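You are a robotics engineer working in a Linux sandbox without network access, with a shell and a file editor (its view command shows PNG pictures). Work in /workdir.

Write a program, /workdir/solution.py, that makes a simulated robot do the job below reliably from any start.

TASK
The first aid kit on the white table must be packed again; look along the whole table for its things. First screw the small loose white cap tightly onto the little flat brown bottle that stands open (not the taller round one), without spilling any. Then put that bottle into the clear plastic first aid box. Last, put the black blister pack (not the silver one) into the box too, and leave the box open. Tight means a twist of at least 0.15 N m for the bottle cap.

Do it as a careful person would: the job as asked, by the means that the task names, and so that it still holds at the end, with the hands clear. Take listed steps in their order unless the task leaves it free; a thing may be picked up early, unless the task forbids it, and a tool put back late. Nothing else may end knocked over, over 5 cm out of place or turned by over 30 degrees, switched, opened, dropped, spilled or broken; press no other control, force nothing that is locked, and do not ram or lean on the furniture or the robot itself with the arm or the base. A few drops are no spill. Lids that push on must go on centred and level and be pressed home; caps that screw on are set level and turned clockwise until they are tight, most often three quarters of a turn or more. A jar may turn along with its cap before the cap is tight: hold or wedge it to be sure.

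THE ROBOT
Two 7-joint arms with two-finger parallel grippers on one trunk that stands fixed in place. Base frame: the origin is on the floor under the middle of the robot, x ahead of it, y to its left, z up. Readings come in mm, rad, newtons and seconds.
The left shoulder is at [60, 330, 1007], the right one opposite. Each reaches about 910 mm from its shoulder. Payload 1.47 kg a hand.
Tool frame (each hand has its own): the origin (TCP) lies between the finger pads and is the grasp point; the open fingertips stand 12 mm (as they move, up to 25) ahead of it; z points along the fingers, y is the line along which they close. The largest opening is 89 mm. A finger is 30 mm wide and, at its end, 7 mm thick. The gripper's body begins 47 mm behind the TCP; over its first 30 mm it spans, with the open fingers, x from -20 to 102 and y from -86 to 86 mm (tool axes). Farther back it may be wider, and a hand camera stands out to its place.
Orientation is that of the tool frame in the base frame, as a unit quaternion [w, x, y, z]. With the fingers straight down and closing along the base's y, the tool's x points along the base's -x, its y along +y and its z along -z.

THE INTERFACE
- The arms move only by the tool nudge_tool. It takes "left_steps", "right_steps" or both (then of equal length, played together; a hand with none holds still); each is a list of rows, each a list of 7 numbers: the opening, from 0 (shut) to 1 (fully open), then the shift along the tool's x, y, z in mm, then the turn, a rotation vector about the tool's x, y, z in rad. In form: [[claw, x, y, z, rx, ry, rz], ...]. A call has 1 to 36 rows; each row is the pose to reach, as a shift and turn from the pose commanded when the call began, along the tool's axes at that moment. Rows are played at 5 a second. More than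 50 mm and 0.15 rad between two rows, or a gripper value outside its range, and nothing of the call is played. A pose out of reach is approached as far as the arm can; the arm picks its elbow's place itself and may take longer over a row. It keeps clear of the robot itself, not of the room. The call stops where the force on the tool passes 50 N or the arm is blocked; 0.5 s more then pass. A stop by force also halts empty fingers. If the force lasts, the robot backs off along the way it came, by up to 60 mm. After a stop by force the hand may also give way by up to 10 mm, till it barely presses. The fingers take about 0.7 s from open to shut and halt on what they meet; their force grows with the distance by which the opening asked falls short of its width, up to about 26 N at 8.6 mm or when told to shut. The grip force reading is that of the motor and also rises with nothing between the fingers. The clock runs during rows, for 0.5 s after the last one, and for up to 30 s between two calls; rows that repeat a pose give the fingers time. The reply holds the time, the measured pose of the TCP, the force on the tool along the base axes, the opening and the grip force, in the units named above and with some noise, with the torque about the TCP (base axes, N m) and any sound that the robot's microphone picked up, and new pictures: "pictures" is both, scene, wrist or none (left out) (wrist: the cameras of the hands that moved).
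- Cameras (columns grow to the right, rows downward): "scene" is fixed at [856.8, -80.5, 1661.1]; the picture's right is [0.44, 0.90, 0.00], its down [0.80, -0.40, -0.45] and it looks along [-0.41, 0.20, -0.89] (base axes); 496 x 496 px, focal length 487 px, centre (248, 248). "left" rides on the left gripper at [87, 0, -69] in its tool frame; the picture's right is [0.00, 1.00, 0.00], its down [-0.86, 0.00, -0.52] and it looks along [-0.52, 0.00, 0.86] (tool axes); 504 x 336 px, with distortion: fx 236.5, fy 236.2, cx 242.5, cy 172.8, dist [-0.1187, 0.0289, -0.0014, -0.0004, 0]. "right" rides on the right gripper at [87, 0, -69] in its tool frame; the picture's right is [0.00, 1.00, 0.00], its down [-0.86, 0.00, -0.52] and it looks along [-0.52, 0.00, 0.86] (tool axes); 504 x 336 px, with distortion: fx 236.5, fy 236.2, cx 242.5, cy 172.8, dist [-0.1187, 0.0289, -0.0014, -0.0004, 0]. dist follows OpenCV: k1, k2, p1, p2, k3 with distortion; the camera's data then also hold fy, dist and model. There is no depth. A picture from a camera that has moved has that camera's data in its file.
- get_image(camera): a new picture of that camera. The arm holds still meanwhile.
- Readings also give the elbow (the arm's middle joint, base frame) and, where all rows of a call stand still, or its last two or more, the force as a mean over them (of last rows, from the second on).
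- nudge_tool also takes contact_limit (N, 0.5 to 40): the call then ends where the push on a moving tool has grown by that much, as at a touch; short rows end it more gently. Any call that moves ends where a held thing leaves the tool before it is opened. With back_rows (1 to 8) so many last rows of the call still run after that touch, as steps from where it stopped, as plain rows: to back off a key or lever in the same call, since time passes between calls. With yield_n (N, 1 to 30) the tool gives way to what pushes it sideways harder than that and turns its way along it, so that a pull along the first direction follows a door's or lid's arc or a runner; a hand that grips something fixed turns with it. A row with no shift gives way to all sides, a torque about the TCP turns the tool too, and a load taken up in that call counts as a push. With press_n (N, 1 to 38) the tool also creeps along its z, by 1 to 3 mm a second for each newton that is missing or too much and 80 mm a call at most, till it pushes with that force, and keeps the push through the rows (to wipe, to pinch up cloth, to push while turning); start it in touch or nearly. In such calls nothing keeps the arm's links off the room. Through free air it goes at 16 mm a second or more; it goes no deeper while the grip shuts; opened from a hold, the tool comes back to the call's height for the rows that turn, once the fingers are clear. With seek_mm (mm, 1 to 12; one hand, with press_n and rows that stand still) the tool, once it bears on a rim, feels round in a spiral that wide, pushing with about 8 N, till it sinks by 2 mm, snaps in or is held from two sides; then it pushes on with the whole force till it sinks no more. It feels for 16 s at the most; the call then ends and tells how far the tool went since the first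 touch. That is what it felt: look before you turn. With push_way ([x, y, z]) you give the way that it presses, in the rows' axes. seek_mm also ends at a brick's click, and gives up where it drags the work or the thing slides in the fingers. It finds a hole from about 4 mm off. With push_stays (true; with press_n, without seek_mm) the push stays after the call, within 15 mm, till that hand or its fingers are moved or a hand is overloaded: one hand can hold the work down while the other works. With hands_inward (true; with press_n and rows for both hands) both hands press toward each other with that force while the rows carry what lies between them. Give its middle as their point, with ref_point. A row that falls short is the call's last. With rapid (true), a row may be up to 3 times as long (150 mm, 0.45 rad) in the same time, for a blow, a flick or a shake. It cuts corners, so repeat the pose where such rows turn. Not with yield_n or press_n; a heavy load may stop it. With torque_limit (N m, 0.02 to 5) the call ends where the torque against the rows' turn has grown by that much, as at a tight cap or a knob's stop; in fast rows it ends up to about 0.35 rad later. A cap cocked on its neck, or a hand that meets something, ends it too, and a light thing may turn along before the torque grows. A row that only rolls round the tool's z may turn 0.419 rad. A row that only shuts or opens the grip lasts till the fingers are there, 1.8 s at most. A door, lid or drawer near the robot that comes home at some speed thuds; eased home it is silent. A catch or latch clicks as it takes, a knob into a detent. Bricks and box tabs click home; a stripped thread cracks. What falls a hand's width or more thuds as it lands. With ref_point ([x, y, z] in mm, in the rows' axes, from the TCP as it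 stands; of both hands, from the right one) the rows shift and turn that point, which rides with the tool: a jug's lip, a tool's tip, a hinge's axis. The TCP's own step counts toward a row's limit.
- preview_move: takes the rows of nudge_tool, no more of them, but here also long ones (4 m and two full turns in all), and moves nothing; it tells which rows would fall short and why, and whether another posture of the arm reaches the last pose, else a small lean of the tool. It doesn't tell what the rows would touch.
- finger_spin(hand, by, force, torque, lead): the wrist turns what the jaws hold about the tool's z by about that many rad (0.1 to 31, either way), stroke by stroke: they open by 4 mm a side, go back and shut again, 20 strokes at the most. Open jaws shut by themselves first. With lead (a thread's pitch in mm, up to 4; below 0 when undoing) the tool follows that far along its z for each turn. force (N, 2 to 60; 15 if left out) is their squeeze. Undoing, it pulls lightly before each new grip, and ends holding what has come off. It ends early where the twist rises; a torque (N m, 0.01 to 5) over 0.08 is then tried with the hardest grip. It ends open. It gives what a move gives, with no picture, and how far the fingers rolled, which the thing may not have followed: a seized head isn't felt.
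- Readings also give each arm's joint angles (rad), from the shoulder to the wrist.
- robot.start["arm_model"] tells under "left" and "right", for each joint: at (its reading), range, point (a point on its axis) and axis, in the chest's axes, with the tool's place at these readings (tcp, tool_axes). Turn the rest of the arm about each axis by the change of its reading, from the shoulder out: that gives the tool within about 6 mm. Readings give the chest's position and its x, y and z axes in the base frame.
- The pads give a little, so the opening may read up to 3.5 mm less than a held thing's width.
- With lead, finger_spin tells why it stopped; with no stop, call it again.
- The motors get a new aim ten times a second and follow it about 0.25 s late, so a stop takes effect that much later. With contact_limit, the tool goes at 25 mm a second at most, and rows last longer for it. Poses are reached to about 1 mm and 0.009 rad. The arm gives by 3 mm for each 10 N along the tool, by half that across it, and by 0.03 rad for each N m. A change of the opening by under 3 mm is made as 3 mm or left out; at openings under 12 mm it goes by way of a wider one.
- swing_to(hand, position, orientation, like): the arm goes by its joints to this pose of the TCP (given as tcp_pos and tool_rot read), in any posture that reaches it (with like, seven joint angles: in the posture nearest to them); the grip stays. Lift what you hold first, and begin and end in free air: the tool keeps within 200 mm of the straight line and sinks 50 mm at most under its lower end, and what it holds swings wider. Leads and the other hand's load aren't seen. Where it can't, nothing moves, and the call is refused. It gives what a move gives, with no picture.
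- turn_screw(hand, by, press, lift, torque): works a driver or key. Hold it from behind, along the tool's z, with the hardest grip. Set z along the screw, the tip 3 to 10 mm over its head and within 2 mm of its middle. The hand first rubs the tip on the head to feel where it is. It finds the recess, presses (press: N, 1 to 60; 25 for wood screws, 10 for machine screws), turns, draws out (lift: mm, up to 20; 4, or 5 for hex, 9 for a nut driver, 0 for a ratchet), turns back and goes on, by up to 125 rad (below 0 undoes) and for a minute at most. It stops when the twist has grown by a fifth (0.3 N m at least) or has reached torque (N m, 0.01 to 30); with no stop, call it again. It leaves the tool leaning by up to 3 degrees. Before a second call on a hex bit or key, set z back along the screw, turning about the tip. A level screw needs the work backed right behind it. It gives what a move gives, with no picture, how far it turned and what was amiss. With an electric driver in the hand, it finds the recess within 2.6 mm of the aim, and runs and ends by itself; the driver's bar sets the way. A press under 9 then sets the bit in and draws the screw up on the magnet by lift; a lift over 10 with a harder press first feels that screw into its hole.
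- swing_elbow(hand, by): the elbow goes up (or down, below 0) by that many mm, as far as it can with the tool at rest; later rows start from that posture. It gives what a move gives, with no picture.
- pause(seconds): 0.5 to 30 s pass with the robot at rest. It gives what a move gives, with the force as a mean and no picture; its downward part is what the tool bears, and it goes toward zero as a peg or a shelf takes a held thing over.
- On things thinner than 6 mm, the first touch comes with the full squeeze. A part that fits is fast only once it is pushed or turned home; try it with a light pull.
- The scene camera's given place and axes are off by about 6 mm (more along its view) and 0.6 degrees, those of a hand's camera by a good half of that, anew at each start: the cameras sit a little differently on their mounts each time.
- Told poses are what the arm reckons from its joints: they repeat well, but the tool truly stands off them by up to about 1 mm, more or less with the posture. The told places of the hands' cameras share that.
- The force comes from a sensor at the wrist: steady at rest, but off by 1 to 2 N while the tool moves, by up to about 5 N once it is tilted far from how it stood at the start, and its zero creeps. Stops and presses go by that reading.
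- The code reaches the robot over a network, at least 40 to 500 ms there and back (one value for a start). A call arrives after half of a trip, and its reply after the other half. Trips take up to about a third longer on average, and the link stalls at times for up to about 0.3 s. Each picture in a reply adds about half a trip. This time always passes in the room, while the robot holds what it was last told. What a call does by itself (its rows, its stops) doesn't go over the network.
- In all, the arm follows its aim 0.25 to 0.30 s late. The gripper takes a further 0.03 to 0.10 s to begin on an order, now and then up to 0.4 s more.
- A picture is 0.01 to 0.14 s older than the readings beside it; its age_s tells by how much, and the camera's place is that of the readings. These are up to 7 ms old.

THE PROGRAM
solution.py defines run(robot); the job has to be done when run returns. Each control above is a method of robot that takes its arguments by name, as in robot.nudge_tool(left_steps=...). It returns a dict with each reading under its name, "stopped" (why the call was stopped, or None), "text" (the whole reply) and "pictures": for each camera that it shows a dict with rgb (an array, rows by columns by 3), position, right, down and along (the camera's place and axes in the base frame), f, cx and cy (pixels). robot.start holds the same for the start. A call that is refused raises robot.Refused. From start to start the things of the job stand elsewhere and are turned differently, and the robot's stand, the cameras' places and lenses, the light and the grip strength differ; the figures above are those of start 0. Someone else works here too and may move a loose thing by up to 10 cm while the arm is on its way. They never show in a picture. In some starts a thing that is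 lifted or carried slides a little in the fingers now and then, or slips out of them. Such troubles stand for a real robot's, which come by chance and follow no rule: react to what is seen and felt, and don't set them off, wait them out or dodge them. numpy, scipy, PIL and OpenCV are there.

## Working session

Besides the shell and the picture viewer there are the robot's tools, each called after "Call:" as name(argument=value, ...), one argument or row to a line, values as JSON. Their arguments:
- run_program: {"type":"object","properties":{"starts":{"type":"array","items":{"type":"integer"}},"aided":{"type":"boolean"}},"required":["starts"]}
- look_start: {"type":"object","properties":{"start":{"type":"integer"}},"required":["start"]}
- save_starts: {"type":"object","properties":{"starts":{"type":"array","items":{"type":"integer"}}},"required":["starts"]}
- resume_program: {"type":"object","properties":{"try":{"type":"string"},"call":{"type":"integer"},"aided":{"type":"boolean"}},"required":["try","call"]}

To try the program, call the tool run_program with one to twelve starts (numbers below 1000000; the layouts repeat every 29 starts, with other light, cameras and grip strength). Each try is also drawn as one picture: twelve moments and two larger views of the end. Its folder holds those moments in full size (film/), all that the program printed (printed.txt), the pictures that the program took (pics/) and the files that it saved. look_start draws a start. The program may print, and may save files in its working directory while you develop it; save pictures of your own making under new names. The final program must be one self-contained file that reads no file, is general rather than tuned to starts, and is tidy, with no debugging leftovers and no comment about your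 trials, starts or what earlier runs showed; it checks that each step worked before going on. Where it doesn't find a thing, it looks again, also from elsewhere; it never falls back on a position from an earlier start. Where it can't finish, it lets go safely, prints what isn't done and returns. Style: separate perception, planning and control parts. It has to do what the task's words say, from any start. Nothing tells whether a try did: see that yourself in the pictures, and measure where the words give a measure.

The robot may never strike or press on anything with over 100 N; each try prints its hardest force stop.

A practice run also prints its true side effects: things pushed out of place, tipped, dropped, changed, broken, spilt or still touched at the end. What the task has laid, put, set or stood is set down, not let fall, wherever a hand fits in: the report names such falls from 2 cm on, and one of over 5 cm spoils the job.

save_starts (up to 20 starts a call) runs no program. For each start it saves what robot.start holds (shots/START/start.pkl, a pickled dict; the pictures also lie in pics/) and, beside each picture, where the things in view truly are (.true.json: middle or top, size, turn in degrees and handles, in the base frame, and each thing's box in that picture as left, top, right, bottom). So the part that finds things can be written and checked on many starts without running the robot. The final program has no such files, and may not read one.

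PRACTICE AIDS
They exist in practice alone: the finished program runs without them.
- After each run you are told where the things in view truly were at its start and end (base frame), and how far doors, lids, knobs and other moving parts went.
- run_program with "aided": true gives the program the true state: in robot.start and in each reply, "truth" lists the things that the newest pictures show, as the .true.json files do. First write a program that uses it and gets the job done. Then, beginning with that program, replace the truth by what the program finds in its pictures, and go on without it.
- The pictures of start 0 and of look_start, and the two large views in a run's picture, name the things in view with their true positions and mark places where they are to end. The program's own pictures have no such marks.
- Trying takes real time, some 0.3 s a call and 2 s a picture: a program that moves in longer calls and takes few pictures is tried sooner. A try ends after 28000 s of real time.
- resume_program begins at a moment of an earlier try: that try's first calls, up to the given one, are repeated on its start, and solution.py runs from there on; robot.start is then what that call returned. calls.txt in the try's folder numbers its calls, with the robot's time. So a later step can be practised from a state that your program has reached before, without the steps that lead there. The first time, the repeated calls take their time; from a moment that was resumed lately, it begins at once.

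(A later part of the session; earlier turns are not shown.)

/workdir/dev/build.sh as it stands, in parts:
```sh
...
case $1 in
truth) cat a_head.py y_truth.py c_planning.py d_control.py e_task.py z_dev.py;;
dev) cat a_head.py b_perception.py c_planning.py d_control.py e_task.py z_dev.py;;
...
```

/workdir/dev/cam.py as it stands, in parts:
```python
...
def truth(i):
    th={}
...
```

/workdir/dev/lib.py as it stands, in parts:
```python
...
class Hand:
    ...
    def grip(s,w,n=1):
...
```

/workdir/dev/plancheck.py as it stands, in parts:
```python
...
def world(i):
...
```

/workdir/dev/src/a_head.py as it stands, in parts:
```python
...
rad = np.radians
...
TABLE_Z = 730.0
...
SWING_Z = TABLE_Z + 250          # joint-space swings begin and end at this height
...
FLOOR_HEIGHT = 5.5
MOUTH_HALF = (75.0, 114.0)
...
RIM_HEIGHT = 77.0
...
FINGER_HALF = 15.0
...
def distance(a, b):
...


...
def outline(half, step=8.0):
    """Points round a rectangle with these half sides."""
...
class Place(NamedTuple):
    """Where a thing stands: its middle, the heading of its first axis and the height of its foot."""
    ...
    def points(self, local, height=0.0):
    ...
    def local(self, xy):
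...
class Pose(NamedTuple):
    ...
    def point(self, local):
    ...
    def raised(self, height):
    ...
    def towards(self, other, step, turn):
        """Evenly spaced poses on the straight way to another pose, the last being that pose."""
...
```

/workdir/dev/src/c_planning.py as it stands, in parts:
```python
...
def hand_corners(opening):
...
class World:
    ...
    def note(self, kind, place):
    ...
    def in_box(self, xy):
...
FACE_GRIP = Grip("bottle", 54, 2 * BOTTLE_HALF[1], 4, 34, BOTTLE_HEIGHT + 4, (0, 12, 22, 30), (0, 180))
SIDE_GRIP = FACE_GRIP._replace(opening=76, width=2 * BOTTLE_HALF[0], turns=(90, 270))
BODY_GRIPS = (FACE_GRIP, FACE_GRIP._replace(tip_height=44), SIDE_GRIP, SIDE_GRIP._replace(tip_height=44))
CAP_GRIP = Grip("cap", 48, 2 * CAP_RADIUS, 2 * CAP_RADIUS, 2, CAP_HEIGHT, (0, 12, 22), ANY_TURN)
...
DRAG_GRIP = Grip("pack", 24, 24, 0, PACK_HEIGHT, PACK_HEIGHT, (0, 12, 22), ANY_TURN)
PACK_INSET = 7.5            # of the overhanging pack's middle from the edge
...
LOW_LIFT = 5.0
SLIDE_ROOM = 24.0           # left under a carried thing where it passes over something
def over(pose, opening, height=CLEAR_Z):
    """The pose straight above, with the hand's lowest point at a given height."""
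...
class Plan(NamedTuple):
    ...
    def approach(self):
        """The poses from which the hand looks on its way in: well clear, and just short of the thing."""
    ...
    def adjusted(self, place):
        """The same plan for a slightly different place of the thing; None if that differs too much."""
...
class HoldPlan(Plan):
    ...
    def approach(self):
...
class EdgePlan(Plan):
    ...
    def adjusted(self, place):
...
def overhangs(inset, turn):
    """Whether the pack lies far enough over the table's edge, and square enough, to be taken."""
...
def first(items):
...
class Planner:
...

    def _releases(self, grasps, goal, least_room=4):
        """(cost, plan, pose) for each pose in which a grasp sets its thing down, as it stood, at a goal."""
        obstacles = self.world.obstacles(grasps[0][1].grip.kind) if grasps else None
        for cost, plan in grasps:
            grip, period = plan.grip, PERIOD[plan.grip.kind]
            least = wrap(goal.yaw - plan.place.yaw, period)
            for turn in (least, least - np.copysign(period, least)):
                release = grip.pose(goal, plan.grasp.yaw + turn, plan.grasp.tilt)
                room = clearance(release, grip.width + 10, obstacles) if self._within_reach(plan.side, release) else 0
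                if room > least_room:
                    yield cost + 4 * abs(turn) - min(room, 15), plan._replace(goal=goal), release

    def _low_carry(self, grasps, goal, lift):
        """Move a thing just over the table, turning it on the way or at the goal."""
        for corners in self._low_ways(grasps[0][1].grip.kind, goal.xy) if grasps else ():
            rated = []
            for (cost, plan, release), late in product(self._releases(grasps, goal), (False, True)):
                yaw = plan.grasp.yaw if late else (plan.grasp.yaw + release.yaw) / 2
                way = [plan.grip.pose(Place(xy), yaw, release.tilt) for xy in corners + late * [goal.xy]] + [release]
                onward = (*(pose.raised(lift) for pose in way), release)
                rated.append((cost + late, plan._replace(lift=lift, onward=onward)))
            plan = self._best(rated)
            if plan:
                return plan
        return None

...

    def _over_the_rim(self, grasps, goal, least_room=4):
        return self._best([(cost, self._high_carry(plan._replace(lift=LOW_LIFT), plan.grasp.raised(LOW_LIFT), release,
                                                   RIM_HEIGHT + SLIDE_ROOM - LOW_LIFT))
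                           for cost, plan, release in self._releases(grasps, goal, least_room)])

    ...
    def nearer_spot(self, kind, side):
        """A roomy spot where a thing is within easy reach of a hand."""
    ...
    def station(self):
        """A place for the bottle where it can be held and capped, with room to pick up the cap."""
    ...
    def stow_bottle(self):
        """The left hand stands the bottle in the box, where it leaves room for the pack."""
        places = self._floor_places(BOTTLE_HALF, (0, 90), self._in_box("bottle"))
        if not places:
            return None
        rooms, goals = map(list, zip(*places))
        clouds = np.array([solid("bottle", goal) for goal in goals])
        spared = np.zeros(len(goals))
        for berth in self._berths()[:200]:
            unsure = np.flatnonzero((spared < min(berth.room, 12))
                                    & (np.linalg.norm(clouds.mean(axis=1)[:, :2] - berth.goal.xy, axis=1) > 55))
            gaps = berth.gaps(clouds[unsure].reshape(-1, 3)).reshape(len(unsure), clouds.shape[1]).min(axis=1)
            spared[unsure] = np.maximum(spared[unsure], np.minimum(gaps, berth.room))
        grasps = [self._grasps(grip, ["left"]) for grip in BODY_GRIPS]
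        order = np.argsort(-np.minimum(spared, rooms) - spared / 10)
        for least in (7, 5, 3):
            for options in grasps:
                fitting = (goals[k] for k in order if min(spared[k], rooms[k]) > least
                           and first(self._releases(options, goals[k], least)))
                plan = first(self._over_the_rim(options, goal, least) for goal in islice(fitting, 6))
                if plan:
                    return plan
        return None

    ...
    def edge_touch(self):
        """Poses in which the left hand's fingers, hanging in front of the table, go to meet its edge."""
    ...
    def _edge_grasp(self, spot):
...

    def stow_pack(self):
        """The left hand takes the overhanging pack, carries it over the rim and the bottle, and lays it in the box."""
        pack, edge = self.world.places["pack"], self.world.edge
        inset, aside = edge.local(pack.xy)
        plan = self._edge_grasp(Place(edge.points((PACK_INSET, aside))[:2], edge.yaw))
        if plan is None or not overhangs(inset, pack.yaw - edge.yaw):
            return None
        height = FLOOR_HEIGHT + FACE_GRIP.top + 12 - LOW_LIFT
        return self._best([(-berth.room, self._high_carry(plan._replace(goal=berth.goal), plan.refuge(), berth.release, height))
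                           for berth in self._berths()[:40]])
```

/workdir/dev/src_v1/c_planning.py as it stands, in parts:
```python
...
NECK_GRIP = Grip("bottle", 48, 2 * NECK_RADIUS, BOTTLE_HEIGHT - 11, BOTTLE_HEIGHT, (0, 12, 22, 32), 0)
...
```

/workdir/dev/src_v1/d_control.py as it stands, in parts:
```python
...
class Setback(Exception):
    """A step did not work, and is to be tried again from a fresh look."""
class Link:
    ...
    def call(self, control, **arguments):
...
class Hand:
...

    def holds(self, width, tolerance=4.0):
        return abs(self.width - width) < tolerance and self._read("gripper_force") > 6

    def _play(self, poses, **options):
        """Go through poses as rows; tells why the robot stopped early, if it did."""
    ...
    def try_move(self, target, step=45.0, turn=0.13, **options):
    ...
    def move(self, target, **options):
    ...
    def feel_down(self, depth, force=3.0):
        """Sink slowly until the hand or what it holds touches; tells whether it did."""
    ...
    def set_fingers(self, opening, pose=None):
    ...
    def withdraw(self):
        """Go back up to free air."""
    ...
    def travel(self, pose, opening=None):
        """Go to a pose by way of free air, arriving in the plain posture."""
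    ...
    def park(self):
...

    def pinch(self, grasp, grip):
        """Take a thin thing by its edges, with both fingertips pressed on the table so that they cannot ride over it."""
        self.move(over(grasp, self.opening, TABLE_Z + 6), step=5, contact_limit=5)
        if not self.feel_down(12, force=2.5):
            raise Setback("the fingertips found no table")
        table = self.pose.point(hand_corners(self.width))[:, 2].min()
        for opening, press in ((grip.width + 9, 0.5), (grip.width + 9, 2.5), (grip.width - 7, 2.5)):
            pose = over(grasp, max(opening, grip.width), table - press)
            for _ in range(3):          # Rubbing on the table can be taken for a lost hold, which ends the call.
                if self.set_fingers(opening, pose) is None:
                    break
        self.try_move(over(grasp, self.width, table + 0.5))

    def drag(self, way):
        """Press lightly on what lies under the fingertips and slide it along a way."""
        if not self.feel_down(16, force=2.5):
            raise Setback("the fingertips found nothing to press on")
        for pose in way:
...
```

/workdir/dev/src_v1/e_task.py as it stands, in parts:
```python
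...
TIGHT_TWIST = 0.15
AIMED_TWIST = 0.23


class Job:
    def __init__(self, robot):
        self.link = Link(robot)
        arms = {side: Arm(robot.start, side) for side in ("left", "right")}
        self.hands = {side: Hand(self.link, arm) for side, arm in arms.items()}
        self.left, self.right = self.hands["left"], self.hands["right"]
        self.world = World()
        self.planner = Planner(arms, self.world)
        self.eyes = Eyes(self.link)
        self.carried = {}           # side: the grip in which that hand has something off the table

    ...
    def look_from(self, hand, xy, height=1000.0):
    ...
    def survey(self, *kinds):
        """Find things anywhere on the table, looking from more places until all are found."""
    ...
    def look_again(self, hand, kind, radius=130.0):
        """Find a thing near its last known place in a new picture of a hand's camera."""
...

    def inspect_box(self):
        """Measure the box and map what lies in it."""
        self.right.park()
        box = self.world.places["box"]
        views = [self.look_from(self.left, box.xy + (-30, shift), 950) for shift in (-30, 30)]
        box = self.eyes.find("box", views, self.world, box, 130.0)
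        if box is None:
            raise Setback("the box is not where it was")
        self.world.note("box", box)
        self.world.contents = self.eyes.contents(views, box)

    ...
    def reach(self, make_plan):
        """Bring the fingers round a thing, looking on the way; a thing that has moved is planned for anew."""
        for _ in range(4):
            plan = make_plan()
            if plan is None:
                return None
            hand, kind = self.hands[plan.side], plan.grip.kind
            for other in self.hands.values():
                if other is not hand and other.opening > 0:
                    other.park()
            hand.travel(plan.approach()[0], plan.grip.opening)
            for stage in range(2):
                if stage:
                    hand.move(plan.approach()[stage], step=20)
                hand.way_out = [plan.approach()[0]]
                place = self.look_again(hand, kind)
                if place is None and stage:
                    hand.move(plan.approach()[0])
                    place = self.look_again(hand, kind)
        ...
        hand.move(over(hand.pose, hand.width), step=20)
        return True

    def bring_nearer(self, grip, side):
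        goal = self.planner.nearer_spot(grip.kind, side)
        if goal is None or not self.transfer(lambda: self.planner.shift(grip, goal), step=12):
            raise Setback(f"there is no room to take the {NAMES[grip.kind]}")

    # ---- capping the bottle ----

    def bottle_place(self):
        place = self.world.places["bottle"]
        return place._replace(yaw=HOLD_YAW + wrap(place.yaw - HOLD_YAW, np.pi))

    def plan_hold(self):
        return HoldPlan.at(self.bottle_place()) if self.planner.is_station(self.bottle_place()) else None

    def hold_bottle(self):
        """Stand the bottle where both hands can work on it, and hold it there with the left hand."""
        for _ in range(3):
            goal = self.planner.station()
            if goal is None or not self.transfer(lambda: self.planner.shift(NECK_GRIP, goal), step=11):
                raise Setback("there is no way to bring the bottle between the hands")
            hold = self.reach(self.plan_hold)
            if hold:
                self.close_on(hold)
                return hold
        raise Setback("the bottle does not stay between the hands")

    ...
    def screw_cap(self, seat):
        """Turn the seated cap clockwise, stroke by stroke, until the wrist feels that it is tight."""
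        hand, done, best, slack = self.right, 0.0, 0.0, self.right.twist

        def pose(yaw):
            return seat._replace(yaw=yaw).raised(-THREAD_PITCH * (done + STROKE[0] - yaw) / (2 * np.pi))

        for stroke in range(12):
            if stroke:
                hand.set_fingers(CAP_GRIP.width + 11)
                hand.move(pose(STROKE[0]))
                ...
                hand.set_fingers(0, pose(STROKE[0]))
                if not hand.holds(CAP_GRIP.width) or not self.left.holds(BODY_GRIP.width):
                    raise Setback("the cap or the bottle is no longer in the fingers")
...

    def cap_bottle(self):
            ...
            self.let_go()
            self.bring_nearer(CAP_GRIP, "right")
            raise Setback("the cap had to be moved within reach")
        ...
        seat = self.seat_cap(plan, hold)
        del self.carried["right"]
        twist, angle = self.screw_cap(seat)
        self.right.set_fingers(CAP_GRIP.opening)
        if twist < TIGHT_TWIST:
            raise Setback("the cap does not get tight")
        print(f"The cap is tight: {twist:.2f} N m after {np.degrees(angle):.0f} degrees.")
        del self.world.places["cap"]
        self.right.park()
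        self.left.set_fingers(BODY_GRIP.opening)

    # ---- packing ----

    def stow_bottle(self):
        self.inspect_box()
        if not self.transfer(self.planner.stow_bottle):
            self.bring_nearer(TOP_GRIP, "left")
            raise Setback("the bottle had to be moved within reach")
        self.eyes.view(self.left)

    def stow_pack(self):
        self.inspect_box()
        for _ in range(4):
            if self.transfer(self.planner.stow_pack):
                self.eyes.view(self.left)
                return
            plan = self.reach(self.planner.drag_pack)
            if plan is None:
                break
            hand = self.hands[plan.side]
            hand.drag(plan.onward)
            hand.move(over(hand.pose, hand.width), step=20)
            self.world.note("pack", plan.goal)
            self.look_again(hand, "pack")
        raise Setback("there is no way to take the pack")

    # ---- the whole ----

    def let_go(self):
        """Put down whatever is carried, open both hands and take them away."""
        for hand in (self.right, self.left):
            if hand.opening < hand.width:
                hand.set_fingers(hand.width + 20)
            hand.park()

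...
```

```bash
cd /workdir/dev/src; python3 - <<'E'
s=open('d_control.py').read()
a=s.index('    def pinch(self'); 
s=s[:a]+'''    def grasp(self, pose, grip):
        """Go down round a thing and close on it; tells whether it is held."""
        self.move(pose, step=3, contact_limit=3)
        self.set_fingers(grip.width + 8, pose)
        self.set_fingers(grip.width - 2, pose)
        self.set_fingers(self.width - grip.bite, pose)
        return self.holds(grip.width)

    def carry(self, pose, grip, step):
        """Move with a thing in the fingers; tells whether it is still there."""
        for _ in range(3):
            stop = self.try_move(pose, step=step, turn=step / 170)
            if not self.holds(grip.width):
                self.set_fingers(self.opening)
                if not self.holds(grip.width):
                    return False
            elif stop:
                break
            if not stop:
                return True
        raise Setback(f"the {self.side} hand did not get through with its load")

    def drag(self, way):
        """Press lightly on what lies under the fingertips and slide it along a way."""
        if not self.feel_down(16, force=2.5):
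            raise Setback("the fingertips found nothing to press on")
        start = self.pose
        way = [start] + [pose.raised(start.position[2] - pose.position[2]) for pose in way]
        stop = self._play([pose for a, b in zip(way, way[1:]) for pose in a.towards(b, 6, 0.04)] + way[-1:] * 2, press_n=4)
        if stop:
            raise Setback(f"the sliding was stopped: {stop}")

    def set_down(self, release):
        """Lower what is held until it bears, and let go. It may hang lower in the fingers than it was taken."""
        high = self.pose.position[2] - release.position[2] > SLIDE_ROOM + 6
        if not (high and self.try_move(release.raised(SLIDE_ROOM), step=5, contact_limit=4)):
            self.try_move(release.raised(-6), step=1.5, contact_limit=3)
        if abs(self.pose.position[2] - release.position[2] - SLIDE_ROOM / 2) > SLIDE_ROOM / 2 + 5:
            raise Setback("what is held does not bear where it should")
        self.set_fingers(self.width + 10, self.pose.raised(0.5))


'''
s=s.replace("def holds(self, width, tolerance=4.0):\n        return abs(self.width - width) < tolerance and","def holds(self, width):\n        return abs(self.width - width) < 5 and")
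open('d_control.py','w').write(s)

s=open('e_task.py').read()
a=s.index('    def inspect_box(self)'); b=s.index('    # ---- capping the bottle ----')
s=s[:a]+'''    def inspect_box(self, *kinds):
        """Measure the box and map what lies in it; tells which of some things are among that."""
        self.right.park()
        box = self.world.places["box"]
        views = [self.look_from(self.left, box.xy + (-30, shift), 950) for shift in (-30, 30)]
        box = self.eyes.find("box", views, self.world, box, 130.0)
        if box is None:
            raise Setback("the box is not where it was")
        self.world.note("box", box)
        inside = {kind: self.eyes.find_in_box(kind, views, box) for kind in kinds}
        inside = {kind: place for kind, place in inside.items() if place}
        self.world.places.update(inside)
        self.world.contents = self.eyes.contents(views, box, inside)
        return set(inside)

    def find_edge(self):
        """See where the table's front edge runs, then feel exactly how far away it is."""
        pack, hand = self.world.places["pack"].xy, self.left
        views = [self.look_from(hand, (max(pack[0] - 60, 450), min(pack[1], 300) + shift), height)
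                 for shift, height in ((-70, 1010), (0, 950))]
        seen = self.world.edge = self.eyes.table_edge(views, self.world)
        way = seen and self.planner.edge_touch()
        self.world.edge = None
        if not way:
            raise Setback("the table's edge could not be found within reach")
        hand.travel(over(way[0], DRAG_GRIP.width), DRAG_GRIP.width)
        hand.move(over(way[0], hand.opening, TABLE_Z + 12))
        hand.move(way[0], step=3, contact_limit=3)
        touched = hand.try_move(way[1], step=1.0, contact_limit=2.5)
        touch = hand.pose.point((FINGER_HALF - 0.5, 0, 0))[:2]
        hand.move(way[0])
        if not touched:
            raise Setback("the table's edge is not where it was seen")
        self.world.edge = seen._replace(xy=touch)

    # ---- taking and putting ----

    def reach(self, make_plan):
        """Bring the fingers over a thing, looking on the way; a thing that has moved is planned for anew."""
        for _ in range(4):
            plan = make_plan()
            if plan is None:
                return None
            hand, kind = self.hands[plan.side], plan.grip.kind
            for other in self.hands.values():
                if other is not hand and other.side not in self.holding:
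                    other.park()
            hand.travel(plan.approach()[0], plan.grip.opening)
            hand.way_out = [plan.approach()[0]]
            plan = self.look_and_adjust(hand, plan)
            if plan:
                hand.move(plan.approach()[1], step=20)
                plan = self.look_and_adjust(hand, plan)
            if plan:
                hand.move(plan.approach()[1])
                return plan
        raise Setback(f"the {NAMES[kind]} does not stay in place")

    def look_and_adjust(self, hand, plan):
        """The plan for the thing's place as it is seen now; None if a new plan is needed."""
        kind = plan.grip.kind
        place = self.look_again(hand, kind)
        if place:
            return plan.adjusted(place)
        hand.withdraw()
        if not self.look_again(hand, kind):
            raise Setback(f"the {NAMES[kind]} is not where it was")
        return None

    def close_on(self, plan):
        if not self.hands[plan.side].grasp(plan.grasp, plan.grip):
            raise Setback(f"the fingers did not close on the {NAMES[plan.grip.kind]}")
        self.holding[plan.side] = None

    def carry(self, plan, poses, step):
        hand = self.hands[plan.side]
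        self.holding[plan.side], hand.way_out = plan, []
        for pose in poses:
            if distance(pose.position, hand.pose.position) + 100 * abs(pose.yaw - hand.pose.yaw) < 2.5:
                continue
            if not hand.carry(pose, plan.grip, step):
                del self.holding[plan.side]
                raise Setback(f"the {NAMES[plan.grip.kind]} slipped out of the fingers")

    def transfer(self, make_plan, step=15.0):
        """Take a thing and set it down at its goal; tells whether there was a way to."""
        plan = self.reach(make_plan)
        if plan is None:
            return False
        hand = self.hands[plan.side]
        self.close_on(plan)
        self.carry(plan, [plan.grasp.raised(plan.lift), *plan.onward[:-1]], step)
        hand.set_down(plan.onward[-1])
        del self.holding[plan.side]
        self.world.note(plan.grip.kind, plan.goal)
        hand.move(over(hand.pose, hand.width), step=15)
        return True

    def bring_nearer(self, grips, side):
        goal = self.planner.nearer_spot(grips[0].kind, side)
        if goal is None or not self.transfer(lambda: self.planner.shift(grips, goal), step=11):
            raise Setback(f"there is no room to take the {NAMES[grips[0].kind]}")

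'''+s[b:]
s=s.replace("self.carried = {}           # side: the grip in which that hand has something off the table","self.holding = {}           # by side: the plan under which a thing is carried; None for one held where it stands")
s=s.replace("self.planner.shift(NECK_GRIP, goal)","self.planner.shift(BODY_GRIPS, goal)").replace("BODY_GRIP.","FACE_GRIP.")
s=s.replace("self.bring_nearer(CAP_GRIP,","self.bring_nearer([CAP_GRIP],").replace('del self.carried["right"]','self.holding["right"] = None')
s=s.replace('''        for _ in range(3):
            goal = self.planner.station()
            if goal is None or not self.transfer(lambda: self.planner.shift(BODY_GRIPS, goal), step=11):
                raise Setback("there is no way to bring the bottle between the hands")
            hold = self.reach(self.plan_hold)
            if hold:
                self.close_on(hold)
                return hold
''','''        for _ in range(4):
            hold = self.reach(self.plan_hold)
            if hold:
                self.close_on(hold)
                return hold
            goal = self.planner.station()
            if goal is None or not self.transfer(lambda: self.planner.shift(BODY_GRIPS, goal), step=11):
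                raise Setback("there is no way to bring the bottle between the hands")
''')
a=s.index('        self.right.set_fingers(CAP_GRIP.opening)\n        if twist')
s=s[:a]+'''        if twist < TIGHT_TWIST:
            raise Setback("the cap does not get tight")
        print(f"The cap is tight: {twist:.2f} N m after {np.degrees(angle):.0f} degrees.")
        del self.world.places["cap"]
        self.let_go()

    # ---- packing ----

    def stow_bottle(self):
        self.inspect_box("bottle")
        if not self.transfer(self.planner.stow_bottle):
            self.bring_nearer(BODY_GRIPS, "left")
            raise Setback("the bottle had to be moved within reach")
        if "bottle" not in self.inspect_box("bottle"):
            raise Setback("the bottle is not to be seen in the box")

    def slide_pack_to_edge(self):
        for _ in range(6):
            if self.planner.pack_overhangs():
                return
            plan = self.reach(self.planner.drag_pack)
            if plan is None:
                break
            hand = self.hands[plan.side]
            hand.drag(plan.onward[:-1])
            hand.way_out = []
            hand.move(over(hand.pose, hand.width), step=20)
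            self.world.note("pack", plan.goal)
            if not self.look_again(hand, "pack"):
                raise Setback("the pack did not come along")
        raise Setback("there is no way to slide the pack to the table's edge")

    def stow_pack(self):
        if not self.world.in_box(self.world.places["pack"].xy):
            if self.world.edge is None:
                self.find_edge()
            self.slide_pack_to_edge()
            self.inspect_box("bottle")
            if not self.transfer(self.planner.stow_pack):
                raise Setback("there is no way to take the pack into the box")
        if self.inspect_box("bottle", "pack") != {"bottle", "pack"}:
            raise Setback("the bottle and the pack are not both to be seen in the box")

    # ---- the whole ----

    def put_back(self, hand, plan):
        """Set a carried thing down again on bare table."""
        refuge = plan.refuge()
        height = max(refuge.position[2], hand.pose.position[2]) - refuge.position[2]
        if height > 15:
            height = max(height, RIM_HEIGHT + SLIDE_ROOM)
            hand.carry(hand.pose.raised(refuge.position[2] + height - hand.pose.position[2]), plan.grip, 15)
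        hand.carry(refuge.raised(height), plan.grip, 12)
        hand.set_down(refuge.raised(plan.place.z + max(plan.grip.tip_height, 0) - refuge.point(hand_corners(plan.grip.width))[:, 2].min()))

    def let_go(self):
        """Put down whatever is carried, open both hands and take them away."""
        for hand in (self.right, self.left):
            plan = self.holding.pop(hand.side, None)
            if plan and hand.holds(plan.grip.width):
                self.put_back(hand, plan)
            elif hand.pose.position[2] < SWING_Z - 30:
                hand.set_fingers(hand.width + (10 if self.world.in_box(hand.pose.position) else 22))
            hand.park()

    def persist(self, step, *kinds):
        """Do a step; after a setback let go, look for its things anew and do it again."""
        for attempt in range(1, MOST_ATTEMPTS + 1):
            try:
                if attempt > 1:
                    self.let_go()
                    self.survey("box", *kinds)
                return step()
            except Setback as setback:
                print(f"Attempt {attempt}: {setback}.")
        raise Setback("too many attempts")

    def look_round(self):
        self.world.clutter = self.eyes.clutter(self.survey("box", "bottle", "cap", "pack"), self.world)

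    def run(self):
        self.persist(self.look_round)
        self.persist(self.cap_bottle, "bottle", "cap")
        self.persist(self.stow_bottle, "bottle")
        self.persist(self.stow_pack, "pack")
        self.let_go()


def run(robot):
    Job(robot).run()
'''
s=s.replace("AIMED_TWIST = 0.23\n","AIMED_TWIST = 0.23\nMOST_ATTEMPTS = 5\n")
open('e_task.py','w').write(s)

s=open('c_planning.py').read()
s=s.replace('''    def stow_pack(self):
        """The left hand takes the overhanging pack, carries it over the rim and the bottle, and lays it in the box."""
        pack, edge = self.world.places["pack"], self.world.edge
        inset, aside = edge.local(pack.xy)
        plan = self._edge_grasp(Place(edge.points((PACK_INSET, aside))[:2], edge.yaw))
        if plan is None or not overhangs(inset, pack.yaw - edge.yaw):
            return None
''','''    def pack_overhangs(self):
        """The grasp on the pack, if it lies ready for that."""
        pack, edge = self.world.places["pack"], self.world.edge
        inset, aside = edge.local(pack.xy)
        if not overhangs(inset, pack.yaw - edge.yaw):
            return None
        return self._edge_grasp(Place(edge.points((PACK_INSET, aside))[:2], edge.yaw))

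    def stow_pack(self):
        """The left hand takes the overhanging pack, carries it over the rim and the bottle, and lays it in the box."""
        plan = self.pack_overhangs()
        if plan is None:
            return None
''')
s=s.replace("way = [plan.grip.pose(Place(xy), yaw, release.tilt)","way = [plan.grip.pose(goal._replace(xy=xy), yaw, release.tilt)")
s=s.replace('''                plan = first(self._over_the_rim(options, goal, least) for goal in islice(fitting, 6))
''','''                plan = first(self._low_carry(options, goal, LOW_LIFT) if inside else self._over_the_rim(options, goal, least)
                             for goal in islice(fitting, 6))
''').replace('''        order = np.argsort(-np.minimum(spared''','''        inside = self.world.in_box(self.world.places["bottle"].xy)
        order = np.argsort(-np.minimum(spared''').replace("def _releases(self, grasps, goal, least_room=4)","def _releases(self, grasps, goal, least_room=3)").replace("def _over_the_rim(self, grasps, goal, least_room=4)","def _over_the_rim(self, grasps, goal, least_room=3)")
open('c_planning.py','w').write(s)
E
cat > y_truth.py <<'E'
class Eyes:
    """Development stand-in that reads the truth."""
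    NAMES={'bottle':'antiseptic bottle','cap':'bottle cap','pack':'blister pack','box':'first aid box'}
    def __init__(s,link): s.link=link
    def view(s,hand): return s.link.call('get_image',camera=hand.side)['truth']
    def scene_view(s): return s.link.call('get_image',camera='scene')['truth']
    def find(s,kind,views,world,near=None,radius=0):
        for v in views[::-1]:
            for t in v:
                if t['name']==s.NAMES[kind] and (kind!='pack' or t['centre'][1]>-150):
                    note('find',kind,t['centre'],t.get('yaw'),t.get('tilt'))
                    if kind=='bottle' and t.get('tilt',0)>15 or t['centre'][2]<700: return None
                    xy=np.array(t['centre'][:2]); inb=kind!='box' and world and 'box' in world.places and world.in_box(xy)
                    if kind=='box' and not hasattr(s,'edge'): s.edge=xy+(-233,0)
                    return Place(xy,rad(t.get('yaw',0)),TABLE_Z+(FLOOR_HEIGHT if inb else 0))
    def find_in_box(s,kind,views,box):
        p=s.find(kind,views,None)
        if p and np.all(np.abs(box.local(p.xy))<MOUTH_HALF): return p._replace(z=TABLE_Z+FLOOR_HEIGHT)
    def contents(s,views,box,inside):
        g=lambda c,h:np.array(list(product(np.linspace(-h[0],h[0],int(h[0]/3)),np.linspace(-h[1],h[1],int(h[1]/3)))))+c
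        return box.points(np.vstack([g((-47,-81),(13,21)),g((-42,6),(14,35)),g((0,80),(55,16))]))[:,:2]
    def clutter(s,views,world):
        return world.places['box'].points(outline((35,21))+(44,-163))[:,:2]
    def table_edge(s,views,world): return Place(s.edge,0.)
    def aim_cap(s,view,place):
        p=s.find('bottle',[view],None); c=s.find('cap',[view],None)
        if p and c: return p.xy-(c.xy-np.array(s.link.readings['right_tcp_pos'][:2]))


E
cd ..; ./build.sh truth
```

```text
(no output)
```

Call:
run_program(
  starts=[2,5,9,21],
  aided=true,
)

```text
start 2: the program ran to its end; ended at 357 s after 182 calls; force stops 0; side effects: none; picture: runs/028_start2/film.png
truly, at the start (base frame, mm): antiseptic bottle middle [536.0, 169.0, 773.0], turned -73.0 degrees; first aid box middle [736.0, 211.0, 770.0], turned 1.0 degrees; blister pack middle [716.0, 421.0, 732.0], turned 146.0 degrees; bottle cap middle [610.0, -110.0, 737.0], turned 0.0 degrees; contents list middle [585.0, -345.0, 731.0], its own corners [[538.0, -422.0, 730.0], [643.0, -415.0, 730.0], [632.0, -268.0, 730.0], [528.0, -275.0, 731.0]], 100% lying open; surgical tape roll middle [689.0, 130.0, 757.0], turned 90.0 degrees; blister pack middle [695.0, -310.0, 732.0], turned 14.0 degrees
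truly, at the end (base frame, mm): antiseptic bottle middle [778.0, 138.0, 779.0], turned 1.0 degrees; first aid box middle [736.0, 211.0, 770.0], turned 1.0 degrees; blister pack middle [759.0, 212.0, 738.0], turned -179.0 degrees; contents list middle [585.0, -345.0, 731.0], its own corners [[538.0, -422.0, 730.0], [643.0, -415.0, 730.0], [632.0, -268.0, 730.0], [528.0, -275.0, 731.0]], 100% lying open; rubber stamp middle [550.0, -525.0, 769.0], turned 80.0 degrees; hand gel pump bottle middle [560.0, -615.0, 818.0], turned 100.0 degrees; gauze bandage middle [695.0, 216.0, 751.0]; cotton wool roll middle [737.0, 287.0, 753.0]; surgical tape roll middle [690.0, 130.0, 757.0], turned 90.0 degrees; first aid lid middle [736.0, 210.0, 736.0], turned -179.0 degrees; bottle cap middle [778.0, 138.0, 819.0], turned 65.0 degrees
truly, parts that move: tweezer arm turns from 0 (shut) to 2 (open) degrees: -0 at the start, -0 to -0 on the way, -0 at the end; Monday lid turns from 0 (shut) to 125 (open) degrees: -0 at the start, -0 to -0 on the way, -0 at the end; Tuesday lid turns from 0 (shut) to 125 (open) degrees: -0 at the start, -0 to -0 on the way, -0 at the end; Wednesday lid turns from 0 (shut) to 125 (open) degrees: -0 at the start, -0 to -0 on the way, -0 at the end; Thursday lid turns from 0 (shut) to 125 (open) degrees: -0 at the start, -0 to -0 on the way, -0 at the end; Friday lid turns from 0 (shut) to 125 (open) degrees: -0 at the start, -0 to -0 on the way, -0 at the end; Saturday lid turns from 0 (shut) to 125 (open) degrees: -0 at the start, -0 to -0 on the way, -0 at the end; hand gel pump bottle pump slides from 0 (shut) to 13 (open) mm: -0 at the start, -0 to -0 on the way, -0 at the end
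The cap is tight: 0.26 N m after 355 degrees.

start 5: the program ran to its end; ended at 306 s after 175 calls; force stops 0; side effects: none; picture: runs/028_start5/film.png
truly, at the start (base frame, mm): antiseptic bottle middle [531.0, 176.0, 773.0], turned 154.0 degrees; first aid box middle [686.0, 211.0, 770.0], turned 1.0 degrees; blister pack middle [525.0, 262.0, 732.0], turned -150.0 degrees; bottle cap middle [560.0, -110.0, 737.0], turned 0.0 degrees; gauze bandage middle [644.0, 217.0, 751.0]; cotton wool roll middle [687.0, 288.0, 753.0]; surgical tape roll middle [639.0, 130.0, 757.0], turned 90.0 degrees; first aid lid middle [686.0, 210.0, 736.0], turned -179.0 degrees; crepe bandage middle [730.0, 48.0, 750.0]; contents list middle [535.0, -345.0, 731.0], its own corners [[488.0, -422.0, 730.0], [593.0, -415.0, 730.0], [582.0, -268.0, 730.0], [478.0, -275.0, 731.0]], 100% lying open; wipe sachet middle [794.0, 307.0, 732.0]; blister pack middle [645.0, -310.0, 732.0], turned 14.0 degrees
truly, at the end (base frame, mm): antiseptic bottle middle [727.0, 139.0, 779.0], turned -179.0 degrees; first aid box middle [686.0, 211.0, 770.0], turned 1.0 degrees; blister pack middle [709.0, 213.0, 738.0], turned -179.0 degrees; contents list middle [535.0, -345.0, 731.0], its own corners [[488.0, -422.0, 730.0], [593.0, -415.0, 730.0], [582.0, -268.0, 730.0], [478.0, -275.0, 731.0]], 100% lying open; rubber stamp middle [500.0, -525.0, 769.0], turned 80.0 degrees; blister pack middle [645.0, -310.0, 732.0], turned 14.0 degrees; gauze bandage middle [644.0, 217.0, 751.0]; cotton wool roll middle [687.0, 288.0, 753.0]; hand gel pump bottle middle [510.0, -615.0, 818.0], turned 100.0 degrees; inspection card middle [605.0, -485.0, 730.0], its own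 corners [[552.0, -528.0, 730.0], [662.0, -522.0, 730.0], [658.0, -442.0, 730.0], [548.0, -448.0, 730.0]], 100% lying open; surgical tape roll middle [639.0, 130.0, 757.0], turned 90.0 degrees; first aid lid middle [686.0, 210.0, 736.0], turned -179.0 degrees; bottle cap middle [727.0, 139.0, 819.0], turned 75.0 degrees
truly, parts that move: Monday lid turns from 0 (shut) to 125 (open) degrees: -0 at the start, -0 to -0 on the way, -0 at the end; Tuesday lid turns from 0 (shut) to 125 (open) degrees: -0 at the start, -0 to -0 on the way, -0 at the end; tweezer arm turns from 0 (shut) to 2 (open) degrees: -0 at the start, -0 to -0 on the way, -0 at the end; Wednesday lid turns from 0 (shut) to 125 (open) degrees: -0 at the start, -0 to -0 on the way, -0 at the end; Thursday lid turns from 0 (shut) to 125 (open) degrees: -0 at the start, -0 to -0 on the way, -0 at the end; Friday lid turns from 0 (shut) to 125 (open) degrees: -0 at the start, -0 to -0 on the way, -0 at the end; Saturday lid turns from 0 (shut) to 125 (open) degrees: -0 at the start, -0 to -0 on the way, -0 at the end; Sunday lid turns from 0 (shut) to 125 (open) degrees: -0 at the start, -0 to -0 on the way, -0 at the end
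The cap is tight: 0.27 N m after 357 degrees.

start 9: the program ran to its end; ended at 395 s after 188 calls; force stops 0; side effects: none; picture: runs/028_start9/film.png
truly, at the start (base frame, mm): antiseptic bottle middle [632.0, -173.0, 773.0], turned -13.0 degrees; first aid box middle [536.0, 211.0, 770.0], turned 1.0 degrees; blister pack middle [363.0, 403.0, 732.0], turned 61.0 degrees; hand gel pump bottle pump middle [362.0, -625.0, 928.0], slid to -0.0 (shut 0.0, open 13.0); lid middle [360.0, -720.0, 940.0], turned 100.0 degrees; lid middle [455.0, -590.0, 859.0], turned 80.0 degrees; hand gel pump bottle middle [360.0, -615.0, 818.0], turned 100.0 degrees; water bottle middle [360.0, -720.0, 836.0], turned 100.0 degrees; medicine bottle middle [455.0, -590.0, 798.0], turned 80.0 degrees; rubber stamp middle [350.0, -525.0, 769.0], turned 80.0 degrees; tumbler middle [450.0, -700.0, 776.0], turned 0.0 degrees; surgical tape roll middle [489.0, 130.0, 757.0], turned 90.0 degrees; inspection card middle [455.0, -485.0, 730.0], its own corners [[402.0, -528.0, 730.0], [512.0, -522.0, 730.0], [508.0, -442.0, 730.0], [398.0, -448.0, 730.0]], 100% lying open; gauze bandage middle [494.0, 217.0, 751.0]; digital thermometer middle [612.0, -629.0, 736.0], turned 2.0 degrees; cotton wool roll middle [537.0, 288.0, 753.0]
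truly, at the end (base frame, mm): antiseptic bottle middle [573.0, 136.0, 779.0], turned 1.0 degrees; first aid box middle [536.0, 211.0, 770.0], turned 1.0 degrees; blister pack middle [555.0, 208.0, 738.0], turned 91.0 degrees; cotton wool roll middle [537.0, 288.0, 753.0]; contents list middle [385.0, -345.0, 731.0], its own corners [[338.0, -422.0, 730.0], [443.0, -415.0, 730.0], [432.0, -268.0, 730.0], [328.0, -275.0, 731.0]], 100% lying open; blister pack middle [495.0, -310.0, 732.0], turned 14.0 degrees; gauze bandage middle [494.0, 217.0, 751.0]; Monday lid middle [572.0, -322.0, 754.0], turned to -0.0 degrees (shut 0.0, open 125.0); tweezer arm middle [507.0, -391.0, 735.0], turned to -0.0 degrees (shut 0.0, open 2.0); bottle cap middle [573.0, 136.0, 819.0], turned 95.0 degrees; tweezers middle [500.0, -390.0, 732.0], turned 84.0 degrees; lid middle [455.0, -590.0, 859.0], turned 80.0 degrees; Tuesday lid middle [598.0, -321.0, 754.0], turned to -0.0 degrees (shut 0.0, open 125.0); first aid lid middle [536.0, 210.0, 736.0], turned -179.0 degrees; hand gel pump bottle pump middle [362.0, -625.0, 928.0], slid to -0.0 (shut 0.0, open 13.0); Wednesday lid middle [624.0, -320.0, 754.0], turned to -0.0 degrees (shut 0.0, open 125.0)
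truly, parts that move: hand gel pump bottle pump slides from 0 (shut) to 13 (open) mm: -0 at the start, -0 to -0 on the way, -0 at the end; Monday lid turns from 0 (shut) to 125 (open) degrees: -0 at the start, -0 to -0 on the way, -0 at the end; Tuesday lid turns from 0 (shut) to 125 (open) degrees: -0 at the start, -0 to -0 on the way, -0 at the end; Wednesday lid turns from 0 (shut) to 125 (open) degrees: -0 at the start, -0 to -0 on the way, -0 at the end; Thursday lid turns from 0 (shut) to 125 (open) degrees: -0 at the start, -0 to -0 on the way, -0 at the end; Friday lid turns from 0 (shut) to 125 (open) degrees: -0 at the start, -0 to -0 on the way, -0 at the end; Saturday lid turns from 0 (shut) to 125 (open) degrees: -0 at the start, -0 to -0 on the way, -0 at the end; Sunday lid turns from 0 (shut) to 125 (open) degrees: -0 at the start, -0 to -0 on the way, -0 at the end
The cap is tight: 0.25 N m after 354 degrees.

start 21: the program ran to its end; ended at 458 s after 304 calls; force stops 0; side effects: blister pack is still touched; picture: runs/028_start21/film.png
truly, at the start (base frame, mm): antiseptic bottle middle [784.0, -26.0, 773.0], turned -120.0 degrees; first aid box middle [736.0, 211.0, 770.0], turned 1.0 degrees; blister pack middle [581.0, 305.0, 732.0], turned 138.0 degrees; surgical tape roll middle [689.0, 130.0, 757.0], turned 90.0 degrees; gauze bandage middle [694.0, 217.0, 751.0]; bottle cap middle [610.0, -110.0, 737.0], turned 0.0 degrees; first aid lid middle [736.0, 210.0, 736.0], turned -179.0 degrees; cotton wool roll middle [737.0, 288.0, 753.0]
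truly, at the end (base frame, mm): antiseptic bottle middle [780.0, 138.0, 779.0], turned -179.0 degrees; first aid box middle [738.0, 211.0, 770.0], turned 2.0 degrees; blister pack middle [513.0, 395.0, 732.0], turned 180.0 degrees; cotton wool roll middle [738.0, 287.0, 753.0]; gauze bandage middle [696.0, 216.0, 751.0]; first aid lid middle [736.0, 210.0, 736.0], turned -179.0 degrees; contents list middle [585.0, -345.0, 731.0], its own corners [[538.0, -422.0, 730.0], [643.0, -415.0, 730.0], [632.0, -268.0, 730.0], [528.0, -275.0, 731.0]], 100% lying open; surgical tape roll middle [693.0, 129.0, 757.0], turned 91.0 degrees; rubber stamp middle [550.0, -525.0, 769.0], turned 80.0 degrees; wipe sachet middle [844.0, 307.0, 732.0]; hand gel pump bottle middle [560.0, -615.0, 818.0], turned 100.0 degrees; blister pack middle [695.0, -310.0, 732.0], turned 14.0 degrees; bottle cap middle [780.0, 138.0, 819.0], turned 96.0 degrees; tweezer arm middle [707.0, -391.0, 735.0], turned to -0.0 degrees (shut 0.0, open 2.0); tweezers middle [700.0, -390.0, 732.0], turned 84.0 degrees; burn gel sachet middle [898.0, 280.0, 732.0]
truly, parts that move: Monday lid turns from 0 (shut) to 125 (open) degrees: -0 at the start, -0 to -0 on the way, -0 at the end; tweezer arm turns from 0 (shut) to 2 (open) degrees: -0 at the start, -0 to -0 on the way, -0 at the end; Tuesday lid turns from 0 (shut) to 125 (open) degrees: -0 at the start, -0 to -0 on the way, -0 at the end; Wednesday lid turns from 0 (shut) to 125 (open) degrees: -0 at the start, -0 to -0 on the way, -0 at the end; Thursday lid turns from 0 (shut) to 125 (open) degrees: -0 at the start, -0 to -0 on the way, -0 at the end; Friday lid turns from 0 (shut) to 125 (open) degrees: -0 at the start, -0 to -0 on the way, -0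 at the end; Saturday lid turns from 0 (shut) to 125 (open) degrees: -0 at the start, -0 to -0 on the way, -0 at the end; hand gel pump bottle pump slides from 0 (shut) to 13 (open) mm: -0 at the start, -0 to -0 on the way, -0 at the end
The cap is tight: 0.26 N m after 356 degrees.
Attempt 1: the fingers did not close on the black blister pack.
Attempt 2: the fingers did not close on the black blister pack.
Attempt 3: the fingers did not close on the black blister pack.
Attempt 4: the fingers did not close on the black blister pack.
Attempt 5: the fingers did not close on the black blister pack.
FAILED Setback('too many attempts')
```

```bash
cd /workdir; grep -n -E 'grasp' runs/028_start21/log.txt | grep pack | sed 's/ q\[[^]]*\]//; s/persist\///; s/stow_pack\/transfer\///' | cut -c1-200 | head -12; grep -E 'find pack' runs/028_start21/log.txt | uniq; grep -E 'set_down|carry' runs/028_start21/log.txt | sed 's/ q\[[^]]*\]//; s/persist\///; s/transfer\///' | cut -c1-170
```

```text
195:165 282.9 l close_on/grasp/move [484.7,396.4,733.3] y0 t-0 F[-0.6,0.1,0.1] Tz0.0 w88.9/0.2 e344  
196:166 284.3 l close_on/grasp/set_fingers [484.5,395.5,733.1] y0 t-0 F[-0.7,0.0,0.0] Tz0.0 w69.7/0.1 e344  
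197:167 285.7 l close_on/grasp/set_fingers [483.7,396.6,734.1] y0 t0 F[-0.4,0.2,0.0] Tz0.0 w59.5/0.0 e343  
198:168 287.3 l close_on/grasp/set_fingers [483.7,395.7,733.9] y0 t-0 F[-0.1,0.6,2.3] Tz0.02 w59.3/5.7 e344  
233:197 321.5 l close_on/grasp/move [484.4,395.0,733.3] y-0 t0 F[-0.2,-0.4,-0.1] Tz0.0 w88.9/0.1 e341  
234:198 322.9 l close_on/grasp/set_fingers [483.4,395.1,733.6] y0 t0 F[-0.4,0.2,-0.1] Tz-0.01 w69.9/0.0 e341  
235:199 324.4 l close_on/grasp/set_fingers [484.4,395.1,733.4] y0 t0 F[-0.5,-0.2,-0.2] Tz0.0 w60.1/0.0 e341  
236:200 325.8 l close_on/grasp/set_fingers [484.5,395.2,733.6] y-0 t0 F[-0.3,0.0,0.2] Tz-0.01 w58.8/5.4 e341  
269:227 361.6 l close_on/grasp/move [483.8,395.3,733.3] y0 t0 F[-0.5,0.1,0.3] Tz-0.01 w88.9/0.0 e342  
270:228 363.0 l close_on/grasp/set_fingers [484.8,394.7,733.2] y0 t-0 F[-0.5,0.1,-0.3] Tz0.0 w69.9/0.0 e343  
271:229 364.4 l close_on/grasp/set_fingers [483.4,395.0,734.2] y0 t0 F[-0.4,0.2,0.0] Tz-0.01 w60.1/0.1 e342  
272:230 365.8 l close_on/grasp/set_fingers [484.9,394.8,733.9] y-0 t0 F[-0.1,0.8,1.6] Tz0.0 w58.8/5.6 e343  
    # find pack [581.0, 305.0, 732.0] 138.0 0
    # find pack [589.0, 396.0, 732.0] 144.0 0
    # find pack [512.0, 396.0, 732.0] 177.0 0
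    # find pack [513.0, 395.0, 732.0] 178.0 0
    # find pack [514.0, 394.0, 732.0] 179.0 0
    # find pack [510.0, 395.0, 732.0] 179.0 0
    # find pack [512.0, 395.0, 732.0] 180.0 0
22 32.3 r cap_bottle/hold_bottle/carry/carry [780.8,-31.2,797.8] y60 t30 F[0.2,-0.4,-0.7] Tz-0.01 w28.1/20.6 e-242  
23 36.5 r cap_bottle/hold_bottle/carry/carry [754.6,-30.5,798.7] y0 t30 F[-0.1,-1.0,-1.1] Tz0.06 w28.1/21.5 e-138  
24 40.7 r cap_bottle/hold_bottle/carry/carry [581.4,0.2,797.3] y-60 t30 F[-0.1,-1.1,-0.6] Tz0.06 w28.1/21.3 e-61  
25 42.1 r cap_bottle/hold_bottle/set_down [582.6,-0.4,796.6] y-60 t30 F[-0.2,-1.3,0.0] Tz0.08 w28.1/20.8 e-61 t hand): the force on the tool changed by as much as was ask
26 43.6 r cap_bottle/hold_bottle/set_down/set_fingers [582.4,0.1,796.7] y-60 t30 F[-0.4,-0.7,-0.1] Tz0.06 w38.5/0.1 e-61  
50 80.3 r cap_bottle/carry/carry [609.6,-109.8,879.1] y-45 t0 F[-0.1,-0.1,0.3] Tz0.0 w22.9/21.5 e-263  
51 82.2 r cap_bottle/seat_cap/carry/carry [590.6,-13.8,879.1] y-20 t0 F[-0.8,0.0,-0.2] Tz-0.01 w22.9/20.7 e-236  
57 95.0 r cap_bottle/seat_cap/carry/carry [590.7,-14.1,879.4] y-20 t0 F[-0.5,-0.4,-0.4] Tz-0.01 w22.9/20.6 e-235  
107 196.0 l stow_bottle/carry/carry [592.0,-15.2,794.8] y-60 t12 F[0.0,0.5,-0.5] Tz-0.01 w28.1/21.0 e221  
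108 197.4 l stow_bottle/carry/carry [625.7,10.3,795.4] y-50 t12 F[-0.1,0.4,-0.6] Tz0.0 w28.1/21.3 e222  
109 199.6 l stow_bottle/carry/carry [624.6,10.8,893.1] y-49 t12 F[0.3,0.4,-0.5] Tz-0.01 w28.1/21.2 e234  
110 203.3 l stow_bottle/carry/carry [778.2,138.3,891.5] y1 t12 F[-0.1,0.6,-1.0] Tz-0.01 w28.1/21.3 e237  
111 207.1 l stow_bottle/set_down [778.2,137.6,821.4] y1 t12 F[-0.6,0.9,-0.5] Tz-0.02 w28.1/21.3 e232  
112 210.5 l stow_bottle/set_down [778.0,137.6,805.1] y1 t12 F[-0.1,0.7,0.8] Tz-0.02 w28.1/21.2 e231 t hand): the force on the tool changed by as much as was asked; the co
113 211.9 l stow_bottle/set_down/set_fingers [777.9,137.6,805.0] y1 t12 F[-0.6,0.5,0.4] Tz-0.01 w38.5/0.1 e231  
```

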